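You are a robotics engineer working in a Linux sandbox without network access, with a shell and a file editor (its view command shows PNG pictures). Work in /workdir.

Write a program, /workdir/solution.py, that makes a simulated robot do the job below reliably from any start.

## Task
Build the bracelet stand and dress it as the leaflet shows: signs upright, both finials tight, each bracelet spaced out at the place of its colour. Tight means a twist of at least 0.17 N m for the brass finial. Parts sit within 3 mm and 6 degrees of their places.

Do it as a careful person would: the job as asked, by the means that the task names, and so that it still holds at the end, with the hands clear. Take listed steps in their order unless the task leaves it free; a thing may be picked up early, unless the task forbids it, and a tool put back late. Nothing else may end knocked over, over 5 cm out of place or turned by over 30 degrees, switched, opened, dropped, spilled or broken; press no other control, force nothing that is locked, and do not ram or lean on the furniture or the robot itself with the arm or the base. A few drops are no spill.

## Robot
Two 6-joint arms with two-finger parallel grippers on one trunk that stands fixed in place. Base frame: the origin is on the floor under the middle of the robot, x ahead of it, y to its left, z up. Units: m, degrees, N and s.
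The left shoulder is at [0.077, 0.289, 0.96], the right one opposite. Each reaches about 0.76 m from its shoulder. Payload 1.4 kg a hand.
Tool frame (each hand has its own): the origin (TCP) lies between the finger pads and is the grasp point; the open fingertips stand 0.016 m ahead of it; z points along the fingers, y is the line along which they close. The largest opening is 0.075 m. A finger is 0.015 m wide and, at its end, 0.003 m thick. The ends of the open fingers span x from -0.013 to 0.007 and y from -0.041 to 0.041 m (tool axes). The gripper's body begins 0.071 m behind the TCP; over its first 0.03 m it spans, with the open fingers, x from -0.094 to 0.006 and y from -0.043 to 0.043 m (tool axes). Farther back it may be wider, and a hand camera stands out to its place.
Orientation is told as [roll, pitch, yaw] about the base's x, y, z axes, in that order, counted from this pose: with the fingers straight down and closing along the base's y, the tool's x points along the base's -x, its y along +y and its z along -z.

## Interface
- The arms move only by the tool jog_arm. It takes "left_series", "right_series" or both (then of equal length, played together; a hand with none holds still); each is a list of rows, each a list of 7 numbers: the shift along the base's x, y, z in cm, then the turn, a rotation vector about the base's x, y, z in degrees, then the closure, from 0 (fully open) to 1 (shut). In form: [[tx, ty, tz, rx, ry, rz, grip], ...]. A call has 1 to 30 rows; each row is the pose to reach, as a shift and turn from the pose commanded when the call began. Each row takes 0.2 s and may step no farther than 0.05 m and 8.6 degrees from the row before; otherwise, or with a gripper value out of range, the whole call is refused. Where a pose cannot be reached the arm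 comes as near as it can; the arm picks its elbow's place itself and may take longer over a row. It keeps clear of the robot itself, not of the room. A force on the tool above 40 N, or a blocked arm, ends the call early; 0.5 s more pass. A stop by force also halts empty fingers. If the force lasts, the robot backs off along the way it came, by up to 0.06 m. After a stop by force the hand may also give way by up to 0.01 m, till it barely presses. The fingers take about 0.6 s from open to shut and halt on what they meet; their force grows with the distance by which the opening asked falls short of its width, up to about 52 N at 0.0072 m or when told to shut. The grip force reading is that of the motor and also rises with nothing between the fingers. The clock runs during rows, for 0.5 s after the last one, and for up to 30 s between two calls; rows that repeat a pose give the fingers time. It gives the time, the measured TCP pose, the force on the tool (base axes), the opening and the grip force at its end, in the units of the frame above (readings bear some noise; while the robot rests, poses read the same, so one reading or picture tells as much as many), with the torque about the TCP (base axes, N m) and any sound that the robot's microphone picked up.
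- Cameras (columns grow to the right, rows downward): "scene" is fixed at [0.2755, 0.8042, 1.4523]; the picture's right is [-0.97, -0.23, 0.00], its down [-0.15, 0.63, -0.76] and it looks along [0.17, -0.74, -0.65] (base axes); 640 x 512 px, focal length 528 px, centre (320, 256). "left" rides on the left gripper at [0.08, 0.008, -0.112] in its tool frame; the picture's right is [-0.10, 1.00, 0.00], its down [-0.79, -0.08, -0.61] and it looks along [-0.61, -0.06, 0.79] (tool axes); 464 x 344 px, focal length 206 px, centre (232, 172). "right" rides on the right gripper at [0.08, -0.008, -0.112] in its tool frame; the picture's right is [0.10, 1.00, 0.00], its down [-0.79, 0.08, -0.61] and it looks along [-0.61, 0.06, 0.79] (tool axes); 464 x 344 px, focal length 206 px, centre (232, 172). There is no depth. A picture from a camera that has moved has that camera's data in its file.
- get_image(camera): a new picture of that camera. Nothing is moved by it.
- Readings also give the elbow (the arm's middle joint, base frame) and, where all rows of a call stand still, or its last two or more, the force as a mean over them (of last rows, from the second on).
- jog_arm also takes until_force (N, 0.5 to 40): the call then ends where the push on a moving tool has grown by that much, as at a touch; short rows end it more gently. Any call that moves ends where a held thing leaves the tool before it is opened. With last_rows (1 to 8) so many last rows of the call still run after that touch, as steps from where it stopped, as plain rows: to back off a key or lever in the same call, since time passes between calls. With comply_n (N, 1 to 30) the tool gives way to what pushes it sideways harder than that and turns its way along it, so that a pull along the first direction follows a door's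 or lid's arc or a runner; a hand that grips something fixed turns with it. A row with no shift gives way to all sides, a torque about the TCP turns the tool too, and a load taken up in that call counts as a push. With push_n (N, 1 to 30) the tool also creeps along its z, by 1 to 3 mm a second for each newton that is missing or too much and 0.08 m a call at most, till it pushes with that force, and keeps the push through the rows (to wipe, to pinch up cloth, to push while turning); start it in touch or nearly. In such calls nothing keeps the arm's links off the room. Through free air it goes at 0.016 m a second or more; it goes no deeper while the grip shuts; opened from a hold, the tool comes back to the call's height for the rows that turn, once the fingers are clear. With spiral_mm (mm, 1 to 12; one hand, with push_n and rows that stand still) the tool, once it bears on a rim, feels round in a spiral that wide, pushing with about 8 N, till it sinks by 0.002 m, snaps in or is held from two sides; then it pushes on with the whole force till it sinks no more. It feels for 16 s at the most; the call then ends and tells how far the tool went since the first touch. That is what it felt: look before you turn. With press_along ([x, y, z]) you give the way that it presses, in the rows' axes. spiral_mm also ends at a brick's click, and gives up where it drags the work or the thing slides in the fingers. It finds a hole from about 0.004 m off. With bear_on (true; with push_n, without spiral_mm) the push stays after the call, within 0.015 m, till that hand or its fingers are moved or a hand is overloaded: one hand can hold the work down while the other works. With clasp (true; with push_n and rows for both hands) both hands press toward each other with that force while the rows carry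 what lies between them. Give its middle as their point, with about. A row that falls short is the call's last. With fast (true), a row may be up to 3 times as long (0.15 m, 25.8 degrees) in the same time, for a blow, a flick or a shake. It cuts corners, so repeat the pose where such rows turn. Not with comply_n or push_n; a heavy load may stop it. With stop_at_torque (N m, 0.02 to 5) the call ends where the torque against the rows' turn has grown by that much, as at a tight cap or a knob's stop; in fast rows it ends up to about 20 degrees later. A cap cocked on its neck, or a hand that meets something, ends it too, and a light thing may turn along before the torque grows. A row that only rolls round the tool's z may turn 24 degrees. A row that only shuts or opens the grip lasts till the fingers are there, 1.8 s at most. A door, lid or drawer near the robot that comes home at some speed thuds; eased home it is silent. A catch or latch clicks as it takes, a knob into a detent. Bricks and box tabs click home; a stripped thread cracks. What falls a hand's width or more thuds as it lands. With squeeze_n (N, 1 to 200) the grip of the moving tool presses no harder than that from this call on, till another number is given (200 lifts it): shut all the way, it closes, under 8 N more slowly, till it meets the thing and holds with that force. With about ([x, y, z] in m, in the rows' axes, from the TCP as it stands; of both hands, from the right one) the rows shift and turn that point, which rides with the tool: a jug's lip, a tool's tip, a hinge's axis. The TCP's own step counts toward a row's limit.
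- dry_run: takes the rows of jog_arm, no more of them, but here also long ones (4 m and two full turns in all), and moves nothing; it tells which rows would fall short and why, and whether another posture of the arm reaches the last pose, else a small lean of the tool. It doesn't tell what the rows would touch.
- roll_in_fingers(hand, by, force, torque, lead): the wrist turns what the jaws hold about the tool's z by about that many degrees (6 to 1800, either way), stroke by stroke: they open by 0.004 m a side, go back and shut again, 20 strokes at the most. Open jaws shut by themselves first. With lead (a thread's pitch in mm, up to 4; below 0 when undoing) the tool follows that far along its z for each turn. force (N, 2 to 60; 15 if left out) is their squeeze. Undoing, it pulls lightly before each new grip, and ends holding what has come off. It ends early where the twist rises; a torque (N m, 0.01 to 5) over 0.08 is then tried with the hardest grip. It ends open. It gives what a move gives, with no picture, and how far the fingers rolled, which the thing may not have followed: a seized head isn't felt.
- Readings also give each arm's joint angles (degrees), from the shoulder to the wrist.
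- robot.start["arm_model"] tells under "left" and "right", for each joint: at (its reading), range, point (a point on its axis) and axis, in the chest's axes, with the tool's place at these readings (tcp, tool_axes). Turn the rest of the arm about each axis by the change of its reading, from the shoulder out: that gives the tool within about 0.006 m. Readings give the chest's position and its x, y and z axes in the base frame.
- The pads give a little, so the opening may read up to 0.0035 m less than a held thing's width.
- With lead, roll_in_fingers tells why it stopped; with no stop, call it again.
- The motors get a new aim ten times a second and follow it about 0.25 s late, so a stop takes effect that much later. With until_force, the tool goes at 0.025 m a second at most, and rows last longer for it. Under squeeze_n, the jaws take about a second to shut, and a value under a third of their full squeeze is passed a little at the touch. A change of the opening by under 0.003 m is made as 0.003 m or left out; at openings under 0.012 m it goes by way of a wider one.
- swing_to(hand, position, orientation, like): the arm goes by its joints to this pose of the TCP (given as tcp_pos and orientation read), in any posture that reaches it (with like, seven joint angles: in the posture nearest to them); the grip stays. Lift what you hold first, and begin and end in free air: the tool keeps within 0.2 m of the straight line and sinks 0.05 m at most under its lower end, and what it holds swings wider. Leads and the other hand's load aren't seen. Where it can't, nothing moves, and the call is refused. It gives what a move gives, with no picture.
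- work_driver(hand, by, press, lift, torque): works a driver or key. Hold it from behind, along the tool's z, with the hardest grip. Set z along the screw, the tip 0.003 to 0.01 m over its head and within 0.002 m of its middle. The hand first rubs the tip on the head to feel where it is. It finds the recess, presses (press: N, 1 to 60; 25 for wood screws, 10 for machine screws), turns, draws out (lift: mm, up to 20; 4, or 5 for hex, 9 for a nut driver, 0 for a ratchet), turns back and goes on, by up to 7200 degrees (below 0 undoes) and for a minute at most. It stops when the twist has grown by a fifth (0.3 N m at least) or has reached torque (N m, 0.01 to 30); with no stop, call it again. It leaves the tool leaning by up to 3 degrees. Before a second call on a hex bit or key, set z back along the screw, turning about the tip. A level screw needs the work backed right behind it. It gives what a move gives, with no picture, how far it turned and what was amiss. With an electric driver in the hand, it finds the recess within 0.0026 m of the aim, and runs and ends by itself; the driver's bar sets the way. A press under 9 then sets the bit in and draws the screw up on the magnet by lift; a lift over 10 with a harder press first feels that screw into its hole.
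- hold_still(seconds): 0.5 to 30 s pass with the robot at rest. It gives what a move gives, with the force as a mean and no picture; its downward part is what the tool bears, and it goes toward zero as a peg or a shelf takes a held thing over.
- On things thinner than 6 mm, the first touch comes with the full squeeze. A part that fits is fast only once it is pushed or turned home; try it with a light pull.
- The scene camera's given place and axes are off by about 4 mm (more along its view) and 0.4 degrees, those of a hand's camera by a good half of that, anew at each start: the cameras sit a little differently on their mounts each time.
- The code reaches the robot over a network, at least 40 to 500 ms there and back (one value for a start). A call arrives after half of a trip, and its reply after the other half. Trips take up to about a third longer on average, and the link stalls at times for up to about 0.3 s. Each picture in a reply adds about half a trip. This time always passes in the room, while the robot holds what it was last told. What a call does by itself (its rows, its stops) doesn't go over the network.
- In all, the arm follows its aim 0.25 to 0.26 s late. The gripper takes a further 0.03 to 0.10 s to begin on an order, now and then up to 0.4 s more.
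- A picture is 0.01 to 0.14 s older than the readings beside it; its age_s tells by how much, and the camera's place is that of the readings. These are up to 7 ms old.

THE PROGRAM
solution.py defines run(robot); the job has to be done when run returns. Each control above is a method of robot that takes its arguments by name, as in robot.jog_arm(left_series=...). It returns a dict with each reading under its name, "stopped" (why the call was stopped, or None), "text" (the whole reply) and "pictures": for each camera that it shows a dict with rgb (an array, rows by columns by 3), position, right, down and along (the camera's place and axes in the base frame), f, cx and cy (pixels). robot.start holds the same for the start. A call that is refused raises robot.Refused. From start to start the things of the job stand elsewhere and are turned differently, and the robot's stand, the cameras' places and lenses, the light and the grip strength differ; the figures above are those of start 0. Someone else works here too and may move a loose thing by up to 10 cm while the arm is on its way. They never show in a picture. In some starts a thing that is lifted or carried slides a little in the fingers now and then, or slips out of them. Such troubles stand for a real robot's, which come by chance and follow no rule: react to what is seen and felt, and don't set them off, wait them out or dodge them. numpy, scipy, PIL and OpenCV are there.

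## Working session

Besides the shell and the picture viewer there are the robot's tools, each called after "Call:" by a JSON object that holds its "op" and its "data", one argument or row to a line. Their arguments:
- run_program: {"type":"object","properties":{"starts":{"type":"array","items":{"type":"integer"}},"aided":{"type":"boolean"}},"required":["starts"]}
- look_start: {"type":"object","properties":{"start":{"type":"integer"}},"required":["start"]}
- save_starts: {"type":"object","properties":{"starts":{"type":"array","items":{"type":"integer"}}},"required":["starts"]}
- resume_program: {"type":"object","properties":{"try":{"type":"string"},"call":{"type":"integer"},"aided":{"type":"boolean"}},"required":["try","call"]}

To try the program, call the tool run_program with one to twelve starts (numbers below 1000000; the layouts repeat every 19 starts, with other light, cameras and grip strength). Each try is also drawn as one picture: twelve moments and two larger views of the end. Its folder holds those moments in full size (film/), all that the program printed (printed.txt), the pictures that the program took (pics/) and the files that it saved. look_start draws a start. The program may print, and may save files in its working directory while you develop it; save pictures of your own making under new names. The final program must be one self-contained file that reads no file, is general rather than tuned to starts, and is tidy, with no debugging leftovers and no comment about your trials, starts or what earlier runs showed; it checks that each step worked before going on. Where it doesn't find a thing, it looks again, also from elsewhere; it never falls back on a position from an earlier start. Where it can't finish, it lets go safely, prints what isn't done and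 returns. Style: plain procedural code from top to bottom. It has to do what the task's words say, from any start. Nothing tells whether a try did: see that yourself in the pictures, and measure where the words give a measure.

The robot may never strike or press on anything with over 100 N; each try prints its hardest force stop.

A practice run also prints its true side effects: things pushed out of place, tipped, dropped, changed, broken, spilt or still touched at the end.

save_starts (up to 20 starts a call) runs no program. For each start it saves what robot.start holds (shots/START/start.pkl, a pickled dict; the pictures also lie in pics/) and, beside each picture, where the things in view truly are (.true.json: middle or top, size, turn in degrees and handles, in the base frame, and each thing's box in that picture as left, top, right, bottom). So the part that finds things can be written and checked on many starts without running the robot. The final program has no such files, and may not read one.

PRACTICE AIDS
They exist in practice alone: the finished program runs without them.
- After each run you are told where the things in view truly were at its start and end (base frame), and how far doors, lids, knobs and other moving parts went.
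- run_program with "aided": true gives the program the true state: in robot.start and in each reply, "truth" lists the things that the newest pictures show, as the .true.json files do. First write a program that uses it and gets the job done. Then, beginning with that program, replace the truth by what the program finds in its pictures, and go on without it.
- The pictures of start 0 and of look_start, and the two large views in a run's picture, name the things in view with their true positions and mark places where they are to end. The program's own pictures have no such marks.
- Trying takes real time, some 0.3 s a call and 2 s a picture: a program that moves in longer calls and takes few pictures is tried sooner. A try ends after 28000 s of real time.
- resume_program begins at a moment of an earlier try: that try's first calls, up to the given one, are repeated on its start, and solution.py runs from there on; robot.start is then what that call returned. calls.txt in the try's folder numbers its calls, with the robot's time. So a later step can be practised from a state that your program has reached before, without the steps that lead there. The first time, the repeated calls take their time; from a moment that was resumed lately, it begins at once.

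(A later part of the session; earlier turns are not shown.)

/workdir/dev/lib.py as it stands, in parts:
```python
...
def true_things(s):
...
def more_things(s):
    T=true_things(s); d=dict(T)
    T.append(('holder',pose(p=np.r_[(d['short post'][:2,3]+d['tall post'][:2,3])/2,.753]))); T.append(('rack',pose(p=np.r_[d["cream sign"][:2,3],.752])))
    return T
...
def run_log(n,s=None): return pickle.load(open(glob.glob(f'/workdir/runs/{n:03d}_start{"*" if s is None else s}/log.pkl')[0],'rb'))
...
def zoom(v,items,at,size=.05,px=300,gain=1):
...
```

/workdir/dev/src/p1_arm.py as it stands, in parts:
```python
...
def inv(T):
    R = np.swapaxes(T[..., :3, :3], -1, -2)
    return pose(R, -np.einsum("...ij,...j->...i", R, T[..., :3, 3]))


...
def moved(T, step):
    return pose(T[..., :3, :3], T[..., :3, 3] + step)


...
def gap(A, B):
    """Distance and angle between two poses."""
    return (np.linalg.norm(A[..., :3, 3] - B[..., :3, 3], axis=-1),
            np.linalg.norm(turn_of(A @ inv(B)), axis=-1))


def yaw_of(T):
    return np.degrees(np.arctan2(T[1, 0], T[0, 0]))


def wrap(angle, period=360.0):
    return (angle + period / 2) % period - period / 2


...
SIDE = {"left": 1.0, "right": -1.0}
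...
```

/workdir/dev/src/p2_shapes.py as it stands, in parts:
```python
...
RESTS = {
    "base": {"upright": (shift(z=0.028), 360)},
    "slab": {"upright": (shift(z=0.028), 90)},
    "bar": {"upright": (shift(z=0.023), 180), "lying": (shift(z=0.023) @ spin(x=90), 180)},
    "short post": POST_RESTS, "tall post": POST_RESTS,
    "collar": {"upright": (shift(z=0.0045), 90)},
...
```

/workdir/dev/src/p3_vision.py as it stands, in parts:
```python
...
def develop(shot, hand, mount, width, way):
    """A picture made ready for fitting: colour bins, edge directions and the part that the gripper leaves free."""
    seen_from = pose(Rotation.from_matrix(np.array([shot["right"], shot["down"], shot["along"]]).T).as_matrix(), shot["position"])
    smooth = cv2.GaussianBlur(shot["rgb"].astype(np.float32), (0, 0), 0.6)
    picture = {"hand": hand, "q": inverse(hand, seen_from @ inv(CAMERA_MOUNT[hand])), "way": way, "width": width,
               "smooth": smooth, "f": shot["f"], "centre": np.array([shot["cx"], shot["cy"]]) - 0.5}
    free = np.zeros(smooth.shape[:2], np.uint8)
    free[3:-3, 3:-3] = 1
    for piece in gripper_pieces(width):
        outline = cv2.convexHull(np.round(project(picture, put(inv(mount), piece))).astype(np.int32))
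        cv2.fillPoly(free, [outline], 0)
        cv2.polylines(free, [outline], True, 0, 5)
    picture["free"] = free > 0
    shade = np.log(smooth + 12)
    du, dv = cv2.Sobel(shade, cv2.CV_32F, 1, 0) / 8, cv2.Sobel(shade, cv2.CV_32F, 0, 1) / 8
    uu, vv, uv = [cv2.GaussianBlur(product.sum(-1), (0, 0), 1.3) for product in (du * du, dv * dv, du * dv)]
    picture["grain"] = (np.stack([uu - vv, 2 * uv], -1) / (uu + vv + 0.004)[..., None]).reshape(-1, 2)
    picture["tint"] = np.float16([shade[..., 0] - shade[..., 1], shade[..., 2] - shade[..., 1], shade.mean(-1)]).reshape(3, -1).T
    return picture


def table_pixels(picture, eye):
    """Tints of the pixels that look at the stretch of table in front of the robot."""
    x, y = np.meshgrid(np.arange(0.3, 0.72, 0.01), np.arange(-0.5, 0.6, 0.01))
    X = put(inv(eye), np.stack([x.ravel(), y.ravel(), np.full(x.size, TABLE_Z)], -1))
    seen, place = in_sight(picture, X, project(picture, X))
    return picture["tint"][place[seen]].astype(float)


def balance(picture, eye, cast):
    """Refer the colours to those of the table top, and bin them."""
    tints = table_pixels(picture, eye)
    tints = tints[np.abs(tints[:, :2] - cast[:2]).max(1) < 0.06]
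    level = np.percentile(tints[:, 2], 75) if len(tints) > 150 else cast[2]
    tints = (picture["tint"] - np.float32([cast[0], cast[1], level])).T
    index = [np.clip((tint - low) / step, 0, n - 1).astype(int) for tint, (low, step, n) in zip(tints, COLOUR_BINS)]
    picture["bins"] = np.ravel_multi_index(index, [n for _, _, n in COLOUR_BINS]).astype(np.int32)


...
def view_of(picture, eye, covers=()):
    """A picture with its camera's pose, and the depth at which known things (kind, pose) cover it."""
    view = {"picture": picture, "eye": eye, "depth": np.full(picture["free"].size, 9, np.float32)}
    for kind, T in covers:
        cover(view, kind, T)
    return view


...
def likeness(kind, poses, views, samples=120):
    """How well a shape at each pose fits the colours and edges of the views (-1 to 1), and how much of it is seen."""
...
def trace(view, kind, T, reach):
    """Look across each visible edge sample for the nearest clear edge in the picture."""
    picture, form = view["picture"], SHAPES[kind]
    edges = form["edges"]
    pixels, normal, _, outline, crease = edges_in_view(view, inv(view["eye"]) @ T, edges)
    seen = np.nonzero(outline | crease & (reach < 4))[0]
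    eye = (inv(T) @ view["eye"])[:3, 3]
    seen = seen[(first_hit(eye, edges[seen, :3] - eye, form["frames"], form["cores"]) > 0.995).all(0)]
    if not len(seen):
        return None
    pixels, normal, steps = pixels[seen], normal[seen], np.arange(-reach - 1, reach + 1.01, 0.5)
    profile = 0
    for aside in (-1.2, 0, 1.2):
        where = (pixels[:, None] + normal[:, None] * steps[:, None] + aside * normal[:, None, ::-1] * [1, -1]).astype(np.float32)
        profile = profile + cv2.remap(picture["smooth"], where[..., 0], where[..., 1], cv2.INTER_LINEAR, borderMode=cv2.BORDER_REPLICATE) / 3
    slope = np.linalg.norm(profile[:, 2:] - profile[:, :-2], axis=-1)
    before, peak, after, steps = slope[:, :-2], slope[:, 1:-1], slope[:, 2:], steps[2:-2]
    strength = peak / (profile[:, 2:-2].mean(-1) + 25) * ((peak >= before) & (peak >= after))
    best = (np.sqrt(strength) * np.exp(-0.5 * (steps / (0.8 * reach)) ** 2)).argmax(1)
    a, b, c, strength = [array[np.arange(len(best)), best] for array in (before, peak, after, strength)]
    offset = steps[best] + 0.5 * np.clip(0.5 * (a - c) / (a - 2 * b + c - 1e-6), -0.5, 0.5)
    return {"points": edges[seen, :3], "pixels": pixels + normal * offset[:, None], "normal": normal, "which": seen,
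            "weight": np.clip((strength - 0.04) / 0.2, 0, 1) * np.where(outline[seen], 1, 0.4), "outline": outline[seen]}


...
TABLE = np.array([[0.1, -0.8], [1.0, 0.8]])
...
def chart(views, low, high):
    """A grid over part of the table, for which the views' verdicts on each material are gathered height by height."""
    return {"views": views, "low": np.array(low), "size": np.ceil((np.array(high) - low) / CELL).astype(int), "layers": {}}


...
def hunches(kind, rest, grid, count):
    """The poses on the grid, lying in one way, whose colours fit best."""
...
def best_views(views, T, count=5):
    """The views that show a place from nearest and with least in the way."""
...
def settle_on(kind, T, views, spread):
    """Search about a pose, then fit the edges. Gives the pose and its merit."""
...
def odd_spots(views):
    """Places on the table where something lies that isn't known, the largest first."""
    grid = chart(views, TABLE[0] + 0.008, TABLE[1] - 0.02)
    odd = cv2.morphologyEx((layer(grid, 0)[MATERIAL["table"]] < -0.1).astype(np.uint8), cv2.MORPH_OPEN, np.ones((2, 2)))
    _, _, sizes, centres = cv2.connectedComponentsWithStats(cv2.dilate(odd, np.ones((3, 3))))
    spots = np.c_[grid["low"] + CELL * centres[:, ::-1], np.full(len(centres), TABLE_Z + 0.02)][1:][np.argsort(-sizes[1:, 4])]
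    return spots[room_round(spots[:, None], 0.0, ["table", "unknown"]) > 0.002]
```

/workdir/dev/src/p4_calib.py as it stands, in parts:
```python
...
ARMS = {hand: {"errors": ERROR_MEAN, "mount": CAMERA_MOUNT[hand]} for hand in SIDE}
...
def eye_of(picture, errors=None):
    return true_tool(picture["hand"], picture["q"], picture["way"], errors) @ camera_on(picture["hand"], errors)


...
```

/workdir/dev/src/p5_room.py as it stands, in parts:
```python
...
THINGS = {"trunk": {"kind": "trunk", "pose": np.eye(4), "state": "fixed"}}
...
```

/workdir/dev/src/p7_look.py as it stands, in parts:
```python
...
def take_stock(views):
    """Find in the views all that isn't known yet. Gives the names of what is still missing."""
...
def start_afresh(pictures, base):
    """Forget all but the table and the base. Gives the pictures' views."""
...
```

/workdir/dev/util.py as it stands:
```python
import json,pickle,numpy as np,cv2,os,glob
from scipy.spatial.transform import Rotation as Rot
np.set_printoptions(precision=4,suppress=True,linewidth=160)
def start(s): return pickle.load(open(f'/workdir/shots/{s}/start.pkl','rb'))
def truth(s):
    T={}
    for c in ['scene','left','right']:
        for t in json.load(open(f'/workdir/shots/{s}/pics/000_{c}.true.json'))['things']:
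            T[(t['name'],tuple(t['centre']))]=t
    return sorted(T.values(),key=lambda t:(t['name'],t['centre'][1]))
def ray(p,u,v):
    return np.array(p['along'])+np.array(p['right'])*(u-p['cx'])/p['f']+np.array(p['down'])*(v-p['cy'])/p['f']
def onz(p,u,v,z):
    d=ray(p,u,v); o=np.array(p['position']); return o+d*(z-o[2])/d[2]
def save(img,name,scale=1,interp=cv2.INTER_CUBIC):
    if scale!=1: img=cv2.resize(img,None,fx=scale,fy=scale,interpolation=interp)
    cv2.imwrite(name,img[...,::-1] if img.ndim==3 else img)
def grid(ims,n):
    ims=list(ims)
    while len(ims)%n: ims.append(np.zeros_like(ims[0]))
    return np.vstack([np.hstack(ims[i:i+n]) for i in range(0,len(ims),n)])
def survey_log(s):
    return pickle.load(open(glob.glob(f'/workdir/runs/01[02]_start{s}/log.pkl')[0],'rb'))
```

Call:
{"op": "run_program", "data": {
  "starts": [0,1,2,3,4,5,6,7,8,9],
  "aided": true
}}

```text
start 0: the program ran to its end; ended at 423 s after 142 calls; force stops 0; side effects: none; picture: runs/016_start0/film.png
truly, at the start (base frame, m): weighted stand base middle [0.494, -0.024, 0.754], turned -90.0 degrees; short oak post middle [0.605, 0.15, 0.809], turned -90.0 degrees; square brass collar middle [0.349, 0.079, 0.744], turned -104.0 degrees; velvet bar middle [0.489, 0.331, 0.763], turned 101.0 degrees; tall oak post middle [0.605, 0.21, 0.852], turned -90.0 degrees; square brass collar middle [0.734, 0.279, 0.744], turned -11.0 degrees; velvet bar middle [0.502, -0.278, 0.763], turned 101.0 degrees; sign plate middle [0.61, -0.295, 0.773], turned -90.0 degrees; sign plate middle [0.65, -0.295, 0.773], turned -90.0 degrees; sign plate middle [0.57, -0.295, 0.773], turned -90.0 degrees; wide laced bracelet middle [0.398, -0.386, 0.778], turned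 -87.0 degrees; wide laced bracelet middle [0.307, 0.161, 0.75], turned 171.0 degrees; wide laced bracelet middle [0.385, 0.274, 0.778], turned -90.0 degrees; wide laced bracelet middle [0.377, -0.189, 0.75], turned -69.0 degrees; wide laced bracelet middle [0.385, 0.226, 0.778], turned -90.0 degrees; wide laced bracelet middle [0.375, 0.412, 0.75], turned 70.0 degrees
truly, at the end (base frame, m): weighted stand base middle [0.494, -0.024, 0.754], turned -90.0 degrees; short oak post middle [0.605, 0.15, 0.809], turned -90.0 degrees; square brass collar middle [0.349, 0.079, 0.744], turned -104.0 degrees; velvet bar middle [0.489, 0.331, 0.763], turned 101.0 degrees; tall oak post middle [0.605, 0.21, 0.852], turned -90.0 degrees; square brass collar middle [0.734, 0.279, 0.744], turned -11.0 degrees; velvet bar middle [0.502, -0.278, 0.763], turned 101.0 degrees; sign plate middle [0.61, -0.295, 0.773], turned -90.0 degrees; sign plate middle [0.65, -0.295, 0.773], turned -90.0 degrees; sign plate middle [0.57, -0.295, 0.773], turned -90.0 degrees; wide laced bracelet middle [0.398, -0.386, 0.778], turned -87.0 degrees; wide laced bracelet middle [0.307, 0.161, 0.75], turned 171.0 degrees; wide laced bracelet middle [0.385, 0.274, 0.778], turned -90.0 degrees; wide laced bracelet middle [0.377, -0.189, 0.75], turned -69.0 degrees; wide laced bracelet middle [0.385, 0.226, 0.778], turned -90.0 degrees; wide laced bracelet middle [0.375, 0.412, 0.75], turned 70.0 degrees
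62 views 142 122

start 1: the program ran to its end; ended at 755 s after 229 calls; force stops 0; side effects: none; picture: runs/016_start1/film.png
truly, at the start (base frame, m): weighted stand base middle [0.469, -0.025, 0.754], turned 80.0 degrees; short oak post middle [0.505, 0.2, 0.809], turned -90.0 degrees; square brass collar middle [0.582, 0.15, 0.744], turned 129.0 degrees; velvet bar middle [0.401, 0.306, 0.763], turned -90.0 degrees; tall oak post middle [0.505, 0.26, 0.852], turned -90.0 degrees; square brass collar middle [0.563, 0.307, 0.744], turned 179.0 degrees; velvet bar middle [0.39, -0.308, 0.763], turned -90.0 degrees; sign plate middle [0.51, -0.245, 0.773], turned -90.0 degrees; sign plate middle [0.55, -0.245, 0.773], turned -90.0 degrees; sign plate middle [0.47, -0.245, 0.773], turned -90.0 degrees; wide laced bracelet middle [0.276, -0.363, 0.778], turned -103.0 degrees; wide laced bracelet middle [0.251, 0.143, 0.75], turned 166.0 degrees; wide laced bracelet middle [0.297, 0.334, 0.778], turned -87.0 degrees; wide laced bracelet middle [0.285, -0.052, 0.75], turned -156.0 degrees; wide laced bracelet middle [0.299, 0.286, 0.778], turned -87.0 degrees; wide laced bracelet middle [0.264, 0.472, 0.75], turned 96.0 degrees
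truly, at the end (base frame, m): weighted stand base middle [0.469, -0.025, 0.754], turned 80.0 degrees; short oak post middle [0.505, 0.2, 0.809], turned -90.0 degrees; square brass collar middle [0.582, 0.15, 0.744], turned 129.0 degrees; velvet bar middle [0.401, 0.306, 0.763], turned -90.0 degrees; tall oak post middle [0.505, 0.26, 0.852], turned -90.0 degrees; square brass collar middle [0.563, 0.307, 0.744], turned 179.0 degrees; velvet bar middle [0.39, -0.308, 0.763], turned -90.0 degrees; sign plate middle [0.51, -0.245, 0.773], turned -90.0 degrees; sign plate middle [0.55, -0.245, 0.773], turned -90.0 degrees; sign plate middle [0.47, -0.245, 0.773], turned -90.0 degrees; wide laced bracelet middle [0.276, -0.363, 0.778], turned -103.0 degrees; wide laced bracelet middle [0.251, 0.143, 0.75], turned 166.0 degrees; wide laced bracelet middle [0.297, 0.334, 0.778], turned -87.0 degrees; wide laced bracelet middle [0.285, -0.052, 0.75], turned -156.0 degrees; wide laced bracelet middle [0.299, 0.286, 0.778], turned -87.0 degrees; wide laced bracelet middle [0.264, 0.472, 0.75], turned 96.0 degrees
Traceback (most recent call last):
  File "solution.py", line 1275, in run
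    begin(robot); V=look_round(robot)
                    ~~~~~~~~~~^^^^^^^
  File "solution.py", line 1236, in look_round
    raise RuntimeError("not found: " + ", ".join(missing))
RuntimeError: not found: bracelet 7

start 2: the simulator could not run this start; take another

start 3: the simulator could not run this start; take another

start 4: the program ran to its end; ended at 401 s after 145 calls; force stops 0; side effects: none; picture: runs/016_start4/film.png
truly, at the start (base frame, m): weighted stand base middle [0.47, 0.049, 0.754], turned -180.0 degrees; short oak post middle [0.505, 0.25, 0.809], turned -90.0 degrees; square brass collar middle [0.689, 0.288, 0.744], turned 63.0 degrees; velvet bar middle [0.42, 0.368, 0.763], turned -107.0 degrees; tall oak post middle [0.505, 0.31, 0.852], turned -90.0 degrees; square brass collar middle [0.602, 0.448, 0.744], turned 89.0 degrees; velvet bar middle [0.361, -0.432, 0.763], turned -165.0 degrees; sign plate middle [0.51, -0.195, 0.773], turned -90.0 degrees; sign plate middle [0.55, -0.195, 0.773], turned -90.0 degrees; sign plate middle [0.47, -0.195, 0.773], turned -90.0 degrees; wide laced bracelet middle [0.364, -0.248, 0.75], turned 36.0 degrees; wide laced bracelet middle [0.291, 0.091, 0.75], turned -140.0 degrees; wide laced bracelet middle [0.262, 0.41, 0.778], turned -95.0 degrees; wide laced bracelet middle [0.253, -0.088, 0.75], turned -84.0 degrees; wide laced bracelet middle [0.258, 0.362, 0.778], turned -95.0 degrees; wide laced bracelet middle [0.266, 0.458, 0.778], turned -95.0 degrees
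truly, at the end (base frame, m): weighted stand base middle [0.47, 0.049, 0.754], turned -180.0 degrees; short oak post middle [0.505, 0.25, 0.809], turned -90.0 degrees; square brass collar middle [0.689, 0.288, 0.744], turned 63.0 degrees; velvet bar middle [0.42, 0.368, 0.763], turned -107.0 degrees; tall oak post middle [0.505, 0.31, 0.852], turned -90.0 degrees; square brass collar middle [0.602, 0.448, 0.744], turned 89.0 degrees; velvet bar middle [0.361, -0.432, 0.763], turned -165.0 degrees; sign plate middle [0.51, -0.195, 0.773], turned -90.0 degrees; sign plate middle [0.55, -0.195, 0.773], turned -90.0 degrees; sign plate middle [0.47, -0.195, 0.773], turned -90.0 degrees; wide laced bracelet middle [0.364, -0.248, 0.75], turned 36.0 degrees; wide laced bracelet middle [0.291, 0.091, 0.75], turned -140.0 degrees; wide laced bracelet middle [0.262, 0.41, 0.778], turned -95.0 degrees; wide laced bracelet middle [0.253, -0.088, 0.75], turned -84.0 degrees; wide laced bracelet middle [0.258, 0.362, 0.778], turned -95.0 degrees; wide laced bracelet middle [0.266, 0.458, 0.778], turned -95.0 degrees
62 views 145 146

start 5: the simulator could not run this start; take another

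start 6: the simulator could not run this start; take another

start 7: the program ran to its end; ended at 657 s after 207 calls; force stops 0; side effects: none; picture: runs/016_start7/film.png
truly, at the start (base frame, m): weighted stand base middle [0.466, -0.029, 0.754], turned -92.0 degrees; short oak post middle [0.505, 0.2, 0.809], turned -90.0 degrees; square brass collar middle [0.447, 0.148, 0.744], turned -124.0 degrees; velvet bar middle [0.6, 0.371, 0.763], turned -103.0 degrees; tall oak post middle [0.505, 0.26, 0.852], turned -90.0 degrees; square brass collar middle [0.354, 0.451, 0.744], turned 31.0 degrees; velvet bar middle [0.488, -0.464, 0.763], turned -91.0 degrees; sign plate middle [0.51, -0.245, 0.773], turned -90.0 degrees; sign plate middle [0.55, -0.245, 0.773], turned -90.0 degrees; sign plate middle [0.47, -0.245, 0.773], turned -90.0 degrees; wide laced bracelet middle [0.255, -0.328, 0.778], turned -89.0 degrees; wide laced bracelet middle [0.264, 0.056, 0.75], turned -77.0 degrees; wide laced bracelet middle [0.35, 0.253, 0.778], turned -100.0 degrees; wide laced bracelet middle [0.291, -0.128, 0.75], turned -93.0 degrees; wide laced bracelet middle [0.342, 0.206, 0.778], turned -100.0 degrees; wide laced bracelet middle [0.359, 0.3, 0.778], turned -100.0 degrees
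truly, at the end (base frame, m): weighted stand base middle [0.466, -0.029, 0.754], turned -92.0 degrees; short oak post middle [0.505, 0.2, 0.809], turned -90.0 degrees; square brass collar middle [0.447, 0.148, 0.744], turned -124.0 degrees; velvet bar middle [0.6, 0.371, 0.763], turned -103.0 degrees; tall oak post middle [0.505, 0.26, 0.852], turned -90.0 degrees; square brass collar middle [0.354, 0.451, 0.744], turned 31.0 degrees; velvet bar middle [0.488, -0.464, 0.763], turned -91.0 degrees; sign plate middle [0.51, -0.245, 0.773], turned -90.0 degrees; sign plate middle [0.55, -0.245, 0.773], turned -90.0 degrees; sign plate middle [0.47, -0.245, 0.773], turned -90.0 degrees; wide laced bracelet middle [0.255, -0.328, 0.778], turned -89.0 degrees; wide laced bracelet middle [0.264, 0.056, 0.75], turned -77.0 degrees; wide laced bracelet middle [0.35, 0.253, 0.778], turned -100.0 degrees; wide laced bracelet middle [0.291, -0.128, 0.75], turned -93.0 degrees; wide laced bracelet middle [0.342, 0.206, 0.778], turned -100.0 degrees; wide laced bracelet middle [0.359, 0.3, 0.778], turned -100.0 degrees
89 views 207 208

start 8: the program ran to its end; ended at 439 s after 144 calls; force stops 0; side effects: none; picture: runs/016_start8/film.png
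truly, at the start (base frame, m): weighted stand base middle [0.493, 0.034, 0.754], turned 89.0 degrees; short oak post middle [0.555, 0.25, 0.809], turned -90.0 degrees; square brass collar middle [0.521, 0.557, 0.744], turned 116.0 degrees; velvet bar middle [0.456, 0.333, 0.763], turned 90.0 degrees; tall oak post middle [0.555, 0.31, 0.852], turned -90.0 degrees; square brass collar middle [0.655, 0.244, 0.744], turned 64.0 degrees; velvet bar middle [0.458, -0.223, 0.763], turned -94.0 degrees; sign plate middle [0.56, -0.195, 0.773], turned -90.0 degrees; sign plate middle [0.6, -0.195, 0.773], turned -90.0 degrees; sign plate middle [0.52, -0.195, 0.773], turned -90.0 degrees; wide laced bracelet middle [0.31, -0.247, 0.778], turned -84.0 degrees; wide laced bracelet middle [0.357, 0.21, 0.75], turned 46.0 degrees; wide laced bracelet middle [0.335, 0.374, 0.778], turned -90.0 degrees; wide laced bracelet middle [0.314, 0.018, 0.75], turned 37.0 degrees; wide laced bracelet middle [0.245, 0.267, 0.75], turned 171.0 degrees; wide laced bracelet middle [0.263, 0.455, 0.75], turned 171.0 degrees
truly, at the end (base frame, m): weighted stand base middle [0.493, 0.034, 0.754], turned 89.0 degrees; short oak post middle [0.555, 0.25, 0.809], turned -90.0 degrees; square brass collar middle [0.521, 0.557, 0.744], turned 116.0 degrees; velvet bar middle [0.456, 0.333, 0.763], turned 90.0 degrees; tall oak post middle [0.555, 0.31, 0.852], turned -90.0 degrees; square brass collar middle [0.655, 0.244, 0.744], turned 64.0 degrees; velvet bar middle [0.458, -0.223, 0.763], turned -94.0 degrees; sign plate middle [0.56, -0.195, 0.773], turned -90.0 degrees; sign plate middle [0.6, -0.195, 0.773], turned -90.0 degrees; wide laced bracelet middle [0.357, 0.21, 0.75], turned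 46.0 degrees; wide laced bracelet middle [0.335, 0.374, 0.778], turned -90.0 degrees; wide laced bracelet middle [0.245, 0.267, 0.75], turned 171.0 degrees; wide laced bracelet middle [0.263, 0.455, 0.75], turned 171.0 degrees; brass finial middle [0.712, -0.303, 0.751], turned -93.0 degrees; brass finial middle [0.61, -0.31, 0.751], turned -109.0 degrees; bangle tray middle [0.335, 0.35, 0.748], turned -90.0 degrees
62 views 144 130

start 9: the program ran to its end; ended at 568 s after 188 calls; force stops 0; side effects: none; picture: runs/016_start9/film.png
truly, at the start (base frame, m): weighted stand base middle [0.321, 0.006, 0.754], turned -24.0 degrees; short oak post middle [0.455, 0.2, 0.809], turned -90.0 degrees; square brass collar middle [0.538, 0.313, 0.744], turned -162.0 degrees; velvet bar middle [0.371, 0.417, 0.763], turned -109.0 degrees; tall oak post middle [0.455, 0.26, 0.852], turned -90.0 degrees; square brass collar middle [0.345, 0.211, 0.744], turned 115.0 degrees; velvet bar middle [0.54, -0.187, 0.763], turned 91.0 degrees; sign plate middle [0.46, -0.245, 0.773], turned -90.0 degrees; sign plate middle [0.5, -0.245, 0.773], turned -90.0 degrees; sign plate middle [0.42, -0.245, 0.773], turned -90.0 degrees; wide laced bracelet middle [0.295, -0.277, 0.778], turned -89.0 degrees; wide laced bracelet middle [0.207, 0.22, 0.778], turned -94.0 degrees; wide laced bracelet middle [0.214, 0.316, 0.778], turned -94.0 degrees; wide laced bracelet middle [0.203, -0.281, 0.772], turned -21.0 degrees; wide laced bracelet middle [0.211, 0.268, 0.778], turned -94.0 degrees; wide laced bracelet middle [0.239, 0.474, 0.75], turned 7.0 degrees
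truly, at the end (base frame, m): weighted stand base middle [0.321, 0.006, 0.754], turned -24.0 degrees; short oak post middle [0.455, 0.2, 0.809], turned -90.0 degrees; square brass collar middle [0.538, 0.313, 0.744], turned -162.0 degrees; velvet bar middle [0.371, 0.417, 0.763], turned -109.0 degrees; tall oak post middle [0.455, 0.26, 0.852], turned -90.0 degrees; square brass collar middle [0.345, 0.211, 0.744], turned 115.0 degrees; velvet bar middle [0.54, -0.187, 0.763], turned 91.0 degrees; sign plate middle [0.46, -0.245, 0.773], turned -90.0 degrees; sign plate middle [0.5, -0.245, 0.773], turned -90.0 degrees; sign plate middle [0.42, -0.245, 0.773], turned -90.0 degrees; wide laced bracelet middle [0.295, -0.277, 0.778], turned -89.0 degrees; wide laced bracelet middle [0.207, 0.22, 0.778], turned -94.0 degrees; wide laced bracelet middle [0.214, 0.316, 0.778], turned -94.0 degrees; wide laced bracelet middle [0.203, -0.281, 0.772], turned -21.0 degrees; wide laced bracelet middle [0.211, 0.268, 0.778], turned -94.0 degrees; wide laced bracelet middle [0.239, 0.474, 0.75], turned 7.0 degrees
80 views 188 196
```

```bash
cd /workdir; ls -la runs/ | grep 016; ls -la runs/016_start2 runs/016_start0 2>&1 | head -30; dmesg 2>/dev/null | tail -15; free -m; nproc; uptime; ps aux --sort=-rss | head -8
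```

```text
drwxr-xr-x  4 agent agent 4096 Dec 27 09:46 016_start0
drwxr-xr-x  4 agent agent 4096 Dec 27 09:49 016_start1
drwxr-xr-x  4 agent agent 4096 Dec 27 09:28 016_start2
drwxr-xr-x  4 agent agent 4096 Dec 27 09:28 016_start3
drwxr-xr-x  4 agent agent 4096 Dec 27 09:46 016_start4
drwxr-xr-x  4 agent agent 4096 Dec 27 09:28 016_start5
drwxr-xr-x  4 agent agent 4096 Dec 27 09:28 016_start6
drwxr-xr-x  4 agent agent 4096 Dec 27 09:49 016_start7
drwxr-xr-x  4 agent agent 4096 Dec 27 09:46 016_start8
drwxr-xr-x  4 agent agent 4096 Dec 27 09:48 016_start9
runs/016_start0:
total 30720
drwxr-xr-x  4 agent agent     4096 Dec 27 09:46 .
drwxr-xr-x 44 agent agent     4096 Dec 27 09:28 ..
-rw-r--r--  1 agent agent     2812 Jan  1  1970 calls.txt
drwxr-xr-x  2 agent agent     4096 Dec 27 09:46 film
-rw-r--r--  1 agent agent  1328453 Jan  1  1970 film.png
-rw-r--r--  1 agent agent 30031083 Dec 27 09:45 log.pkl
drwxr-xr-x  2 agent agent     4096 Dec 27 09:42 pics
-rw-r--r--  1 agent agent       17 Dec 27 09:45 printed.txt
-rw-r--r--  1 agent agent    66767 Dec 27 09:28 solution.py

runs/016_start2:
total 92
drwxr-xr-x  4 agent agent  4096 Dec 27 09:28 .
drwxr-xr-x 44 agent agent  4096 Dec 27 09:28 ..
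drwxr-xr-x  2 agent agent 12288 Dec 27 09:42 .link
drwxr-xr-x  2 agent agent  4096 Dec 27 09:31 pics
-rw-r--r--  1 agent agent     0 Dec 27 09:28 printed.txt
-rw-r--r--  1 agent agent 66767 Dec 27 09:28 solution.py
               total        used        free      shared  buff/cache   available
Mem:            3984         354        3302          13         550        3629
Swap:              0           0           0
2
 09:50:12 up  2:17,  0 users,  load average: 1.05, 8.58, 10.97
USER       PID %CPU %MEM    VSZ   RSS TTY      STAT START   TIME COMMAND
root         1  0.5  0.3  65668 13600 ?        S<Ll 07:32   0:46 /process_api --firecracker-init --addr 0.0.0.0:2024 --max-ws-buffer-size 32768 --block-local-connections --log-vsock-port 5002 --control-vsock-port 5001 --listen-vsock-port 2024 --tcp-readiness-only --auth-required
agent    23159  0.0  0.1   7112  4236 ?        R    09:50   0:00 ps aux --sort=-rss
agent      445  0.0  0.0   5960  3396 ?        Ss   07:32   0:00 bash /dev/fd/3
agent    23160  0.0  0.0   7696  3228 ?        S    09:50   0:00 head -8
agent    23147  0.0  0.0   5960  3160 ?        S    09:50   0:00 bash /dev/fd/3
agent    23148  0.0  0.0   5700  2676 ?        S    09:50   0:00 bash /dev/fd/3
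```

```bash
cd /workdir/dev; export OMP_NUM_THREADS=1 OPENBLAS_NUM_THREADS=1; rm -rf ../runs/016_start{2,3,5,6}; python - <<'E'
f='src/p3_vision.py'; s=open(f).read()
s=s.replace('''               "smooth": smooth, "f"''','''               "smooth": np.round(smooth).astype(np.uint8), "f"''')
s=s.replace('''    picture["grain"] = (np.stack([uu - vv, 2 * uv], -1) / (uu + vv + 0.004)[..., None]).reshape(-1, 2)
    picture["tint"] = np.float16([shade[..., 0] - shade[..., 1], shade[..., 2] - shade[..., 1], shade.mean(-1)]).reshape(3, -1).T
    return picture
''','''    picture["grain"] = np.float16(np.stack([uu - vv, 2 * uv], -1) / (uu + vv + 0.004)[..., None]).reshape(-1, 2)
    return picture


def tints_of(picture, places=slice(None)):
    """Log red/green, log blue/green and log brightness of pixels."""
    shade = np.log(picture["smooth"].reshape(-1, 3)[places] + np.float32(12))
    return shade @ np.float32([[1, 0, 1 / 3], [-1, -1, 1 / 3], [0, 1, 1 / 3]])
''')
s=s.replace('''    return picture["tint"][place[seen]].astype(float)''','''    return tints_of(picture, place[seen])''')
s=s.replace('''(picture["tint"] - np.float32''','''(tints_of(picture) - np.float32''')
s=s.replace('''np.full(picture["free"].size, 9, np.float32)''','''np.full(picture["free"].size, 9, np.float16)''')
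s=s.replace('''    profile = 0
''','''    profile = np.float32(0)
''')
open(f,'w').write(s)
E
cat >> lib.py <<'E'
def load_run(n,s,count=None):
    L=run_log(n,s); P=[]
    for h in SIDE: ARMS[h].update([p for p in L['shots'] if p['cam']==h][-1]['arm'])
    for p in L['shots'][:count]:
        h=p['cam']; P.append(develop(p,h,ARMS[h]['mount'],p['w'],p['way'])); balance(P[-1],eye_of(P[-1]),ARMS[h]['cast'])
    return L,P
def report(s,things=None,least=0):
    things=things or THINGS; W=things['base']['pose']@inv(dict(true_things(s))['base']); o=''
    for n,t in things.items():
        c=[gap(t['pose'],W@T)[0]*1000 for k,T in more_things(s) if k==t['kind']]
        if n not in('trunk','base','unknown') and (not c or min(c)>least): o+='%s(%d,%d,%d)%s '%(n.replace('bracelet','b'),*t['pose'][:3,3]*1000,'e%.0f'%min(c) if c else '')
    print(s,o)
E
cat > dbg4.py <<'E'
from lib import *
import cProfile,pstats
n,s=int(sys.argv[1]),int(sys.argv[2])
L,P=load_run(n,s,62); B=L['shots'][-1]['things']['base']['pose']
_g=enter
def enter(name,kind,T,views,*a,**k):
    print(name,round(settle_on(kind,T,best_views(views,T),[1,1,1,0,0,1])[1],2),end=' | '); _g(name,kind,T,views,*a,**k)
V=start_afresh(P,B); t=time.time()
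print(take_stock(V),time.time()-t); report(s,least=3)
print([np.round(T[:3,3]*1000) for k,T in true_things(s) if k=='bracelet']); print(TABLE.ravel(),odd_spots(V)[:,:2])
E
(python dbg4.py 16 1 > /tmp/a1 2>&1 & python dbg4.py 16 7 >/tmp/a7 2>&1; wait; python dbg4.py 16 9 > /tmp/a9 2>&1); cat /tmp/a1 /tmp/a7 /tmp/a9
```

```text
['bracelet 7'] 59.45520639419556
1 leaflet(644,-54,742) tall post(514,257,746)e4 short post(506,196,746)e4 b 2(273,471,750)e5 b 4(267,-412,775)e48 b 6(304,332,776)e3 tray 1(284,-341,748) tray 2(306,312,741) collar 1(572,303,744)e3 collar 2(589,148,743)e3 finial 1(617,-313,749) finial 2(580,-416,750) 
[array([ 276., -363.,  778.]), array([285., -52., 750.]), array([251., 143., 750.]), array([299., 286., 778.]), array([297., 334., 778.]), array([264., 472., 750.])]
[ 0.196 -0.652  0.846  0.648] [[ 0.2329  0.1446]
 [ 0.564   0.2947]
 [ 0.7652  0.1678]
 [ 0.3158  0.2369]
 [ 0.5968  0.1511]
 [ 0.2564 -0.2067]
 [ 0.2738 -0.0574]
 [ 0.3244 -0.3576]
 [ 0.618  -0.3093]
 [ 0.6977  0.4537]
 [ 0.497   0.5361]
 [ 0.596  -0.008 ]
 [ 0.326  -0.048 ]
 [ 0.644   0.404 ]
 [ 0.248   0.406 ]
 [ 0.342  -0.268 ]
 [ 0.334   0.44  ]
 [ 0.298  -0.236 ]
 [ 0.23   -0.18  ]
 [ 0.306  -0.022 ]
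 [ 0.222   0.39  ]
 [ 0.594  -0.038 ]
 [ 0.242  -0.154 ]]
['bracelet 6', 'bracelet 7'] 66.10015749931335
7 leaflet(642,-5,741) short post(505,192,746)e5 b 2(357,245,774)e4 b 3(258,-382,775)e48 b 4(257,-333,775)e3 tray 1(352,223,747) tray 2(257,-310,746) b 5(256,-286,777)e48 finial 1(383,-304,750) finial 2(354,-455,749) 
[array([ 255., -328.,  778.]), array([ 291., -128.,  750.]), array([264.,  56., 750.]), array([342., 206., 778.]), array([350., 253., 778.]), array([359., 300., 778.])]
[ 0.196 -0.652  0.846  0.64 ] [[ 0.5008  0.4365]
 [ 0.2424  0.1276]
 [ 0.2673  0.5492]
 [ 0.2607 -0.4016]
 [ 0.3651 -0.4649]
 [ 0.5233 -0.4153]
 [ 0.5547 -0.5739]
 [ 0.4588  0.1453]
 [ 0.7759  0.2268]
 [ 0.4079  0.2837]
 [ 0.384   0.1863]
 [ 0.3847 -0.1672]
 [ 0.586  -0.074 ]
 [ 0.5792 -0.2452]
 [ 0.6447 -0.6378]
 [ 0.4223  0.3777]
 [ 0.29   -0.218 ]
 [ 0.2957 -0.2857]
 [ 0.5203 -0.5662]
 [ 0.814  -0.21  ]
 [ 0.418  -0.468 ]
 [ 0.258  -0.382 ]
 [ 0.31    0.154 ]
 [ 0.318   0.198 ]]
['bracelet 7'] 68.61357879638672
9 leaflet(607,70,743) bar 1(363,422,763)e4 short post(443,207,745)e9 holder(446,236,754)e6 black sign(501,-238,769)e4 rack(462,-239,749)e4 b 0(230,478,750)e4 b 3(207,269,773)e5 tray 1(296,-249,748) tray 2(206,294,749) collar 1(532,321,745)e4 b 5(203,318,769)e11 b 6(184,271,780)e23 finial 1(381,-396,749) finial 2(328,-509,749) 
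[array([ 203., -281.,  772.]), array([ 295., -277.,  778.]), array([207., 220., 778.]), array([211., 268., 778.]), array([214., 316., 778.]), array([239., 474., 750.])]
[ 0.148 -0.644  0.798  0.652] [[ 0.2455  0.1795]
 [ 0.4141  0.4776]
 [ 0.5081  0.2928]
 [ 0.2209 -0.4318]
 [ 0.3355 -0.2557]
 [ 0.7346  0.2878]
 [ 0.3458  0.2203]
 [ 0.3323 -0.5012]
 [ 0.266  -0.188 ]
 [ 0.27   -0.302 ]
 [ 0.6253  0.4907]
 [ 0.266  -0.226 ]]
```

```bash
cd /workdir/dev; export OMP_NUM_THREADS=1 OPENBLAS_NUM_THREADS=1; cat > dbg5.py <<'E'
from lib import *
ims=[]
for s,xy in ((1,(.251,.143)),(7,(.342,.206)),(7,(.359,.3)),(9,(.207,.22))):
    L,P=load_run(16,s,62); th=L['shots'][-1]['things']; B=th['base']['pose']; V=start_afresh(P,B)
    W=B@inv(dict(true_things(s))['base'])
    T=W@min([T for k,T in true_things(s) if k=='bracelet'],key=lambda T:np.linalg.norm(T[:2,3]-xy))
    for n,t in th.items():
        if t['kind'] in('bar','tall post','short post','holder','leaflet'): enter(n,t['kind'],t['pose'],V)
    b=best_views(V,T,6); T2,m=settle_on('bracelet',T,b[:5],[4,4,2,0,0,8]); print(s,T[:3,3],T2[:3,3],m,[x.round(2) for x in likeness('bracelet',T2[None],b[:5],200)])
    ims+=[zoom(v,[('bracelet',T2)],T[:3,3],.07,230) for v in b]
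save(grid(ims,6),'/tmp/o.png')
E
rm -f /tmp/o.png; python dbg5.py
```

```text
1 [0.2565 0.1396 0.75  ] [0.2559 0.1411 0.7502] 0.7679291068451235 [array([0.65]), array([0.82])]
7 [0.3475 0.1993 0.778 ] [0.3479 0.1994 0.7787] 0.6439776775690034 [array([0.75]), array([0.58])]
7 [0.3647 0.2932 0.778 ] [0.3655 0.2937 0.7779] 0.5390253557989804 [array([0.31]), array([0.55])]
9 [0.204 0.223 0.778] [0.2029 0.2229 0.7782] 0.6600521261326683 [array([0.77]), array([0.6])]
```

View /tmp/o.png

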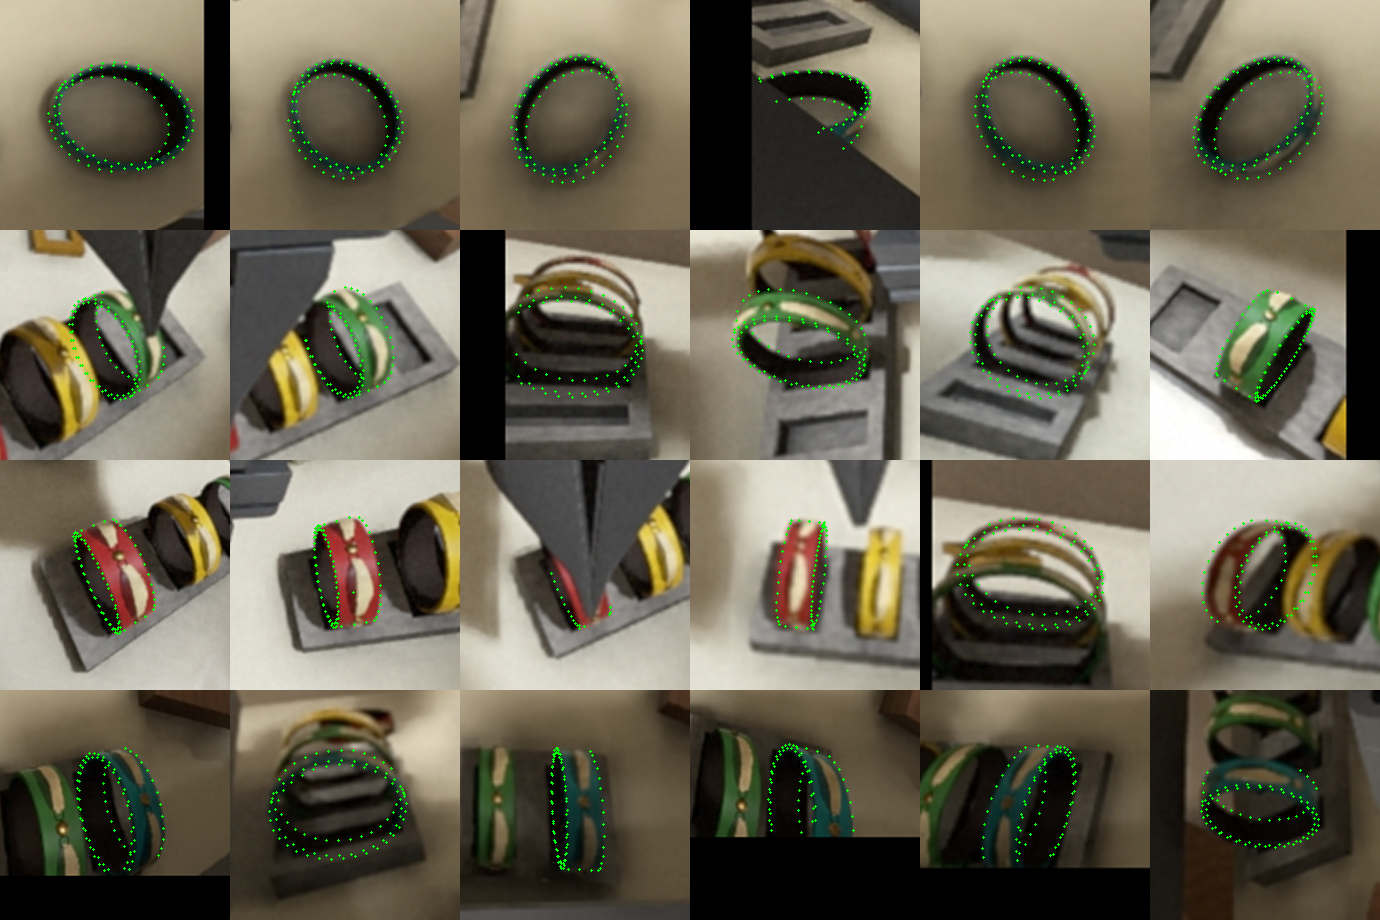

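```bash
cd /workdir/dev; export OMP_NUM_THREADS=1 OPENBLAS_NUM_THREADS=1; cat > dbg6.py <<'E'
from lib import *
import cProfile,pstats
for s in (1,7,9):
    L,P=load_run(16,s,62); th=L['shots'][-1]['things']; B=th['base']['pose']; V=start_afresh(P,B)
    W=B@inv(dict(true_things(s))['base'])
    for n,t in th.items():
        if t['kind'] in('bar','tall post','short post','holder','leaflet','rack') or 'sign' in n: enter(n,t['kind'],t['pose'],V)
    t=time.time(); g=chart(V,TABLE[0]-.05,TABLE[1]); H={r:hunches('bracelet',r,g,3000) for r in RESTS['bracelet']}; print('hunch',time.time()-t,[len(h) for h in H.values()])
    t=time.time(); S={r:likeness('bracelet',H[r][:600],V,60) for r in H}; print('like',time.time()-t)
    for k,T in true_things(s):
        if k=='bracelet':
            T=W@T; r='lying' if T[2,3]<.76 else 'upright'; d=np.linalg.norm(H[r][:,:2,3]-T[:2,3],axis=1); i=np.nonzero(d<.011)[0]
            sc=sum(S[r]); print(s,r,T[:2,3],[(int(j),round(d[j]*1000),int((sc>sc[j]).sum()) if j<600 else -1, round(wrap(yaw_of(H[r][j])-yaw_of(T),180))) for j in i[:3]])
E
python dbg6.py
```

```text
hunch 2.5387179851531982 [2466, 3000]
like 2.2831268310546875
1 upright [ 0.2813 -0.3664] [(2, 3, 11, -7)]
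1 lying [ 0.2905 -0.0554] [(36, 2, 0, -24)]
1 lying [0.2565 0.1396] [(16, 3, 4, 14)]
1 upright [0.3046 0.2826] [(10, 4, 14, 7)]
1 upright [0.3026 0.3306] [(1, 5, 2, -3)]
1 lying [0.2697 0.4686] [(6, 9, 11, 84)]
hunch 2.423072576522827 [2631, 3000]
like 2.397047758102417
7 upright [ 0.2591 -0.3345] [(23, 1, 3, -1)]
7 lying [ 0.2956 -0.1346] [(35, 2, 1, -87)]
7 lying [0.2691 0.0495] []
7 upright [0.3475 0.1993] [(6, 4, 1, 0)]
7 upright [0.3556 0.2463] [(3, 4, 2, 0)]
7 upright [0.3647 0.2932] [(18, 10, 31, 20), (52, 10, 568, -70)]
hunch 2.321666955947876 [2357, 3000]
like 2.1320700645446777
9 upright [ 0.2032 -0.278 ] [(35, 8, 39, -9)]
9 upright [ 0.2951 -0.2734] [(105, 3, 12, 9)]
9 upright [0.204 0.223] [(18, 4, 2, -6)]
9 upright [0.2077 0.2711] [(31, 3, 13, -6)]
9 upright [0.2103 0.3191] [(48, 7, 49, 24), (115, 10, 575, -76), (117, 10, 48, -16)]
9 lying [0.2343 0.4772] [(70, 4, 6, -7)]
```

```bash
cd /workdir/dev; export OMP_NUM_THREADS=1 OPENBLAS_NUM_THREADS=1; cat > dbg5.py <<'E'
from lib import *
ims=[]
for s,xy in ((1,(.27,-.2)),(7,(.269,.05))):
    L,P=load_run(16,s,62); th=L['shots'][-1]['things']; B=th['base']['pose']; V=start_afresh(P,B)
    T=moved(RESTS['bracelet']['lying'][0],[*xy,.74])
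    for n,t in th.items():
        if t['kind'] in('bar','tall post','short post','holder','leaflet'): enter(n,t['kind'],t['pose'],V)
    b=best_views(V,T,6); T2,m=settle_on('bracelet',T,b[:5],[10,10,0,0,0,8]); print(s,T[:3,3],T2[:3,3],m,[x.round(2) for x in likeness('bracelet',T2[None],b[:5],200)])
    ims+=[zoom(v,[('bracelet',T2)],T[:3,3],.07,230) for v in b]
save(grid(ims,6),'/tmp/o.png')
E
rm -f /tmp/o.png; python dbg5.py
```

```text
1 [ 0.27 -0.2   0.75] [ 0.255  -0.1849  0.7501] 0.6882854082033104 [array([0.54]), array([0.79])]
7 [0.269 0.05  0.75 ] [0.2678 0.0502 0.7501] 0.7541013231753765 [array([0.74]), array([0.74])]
```

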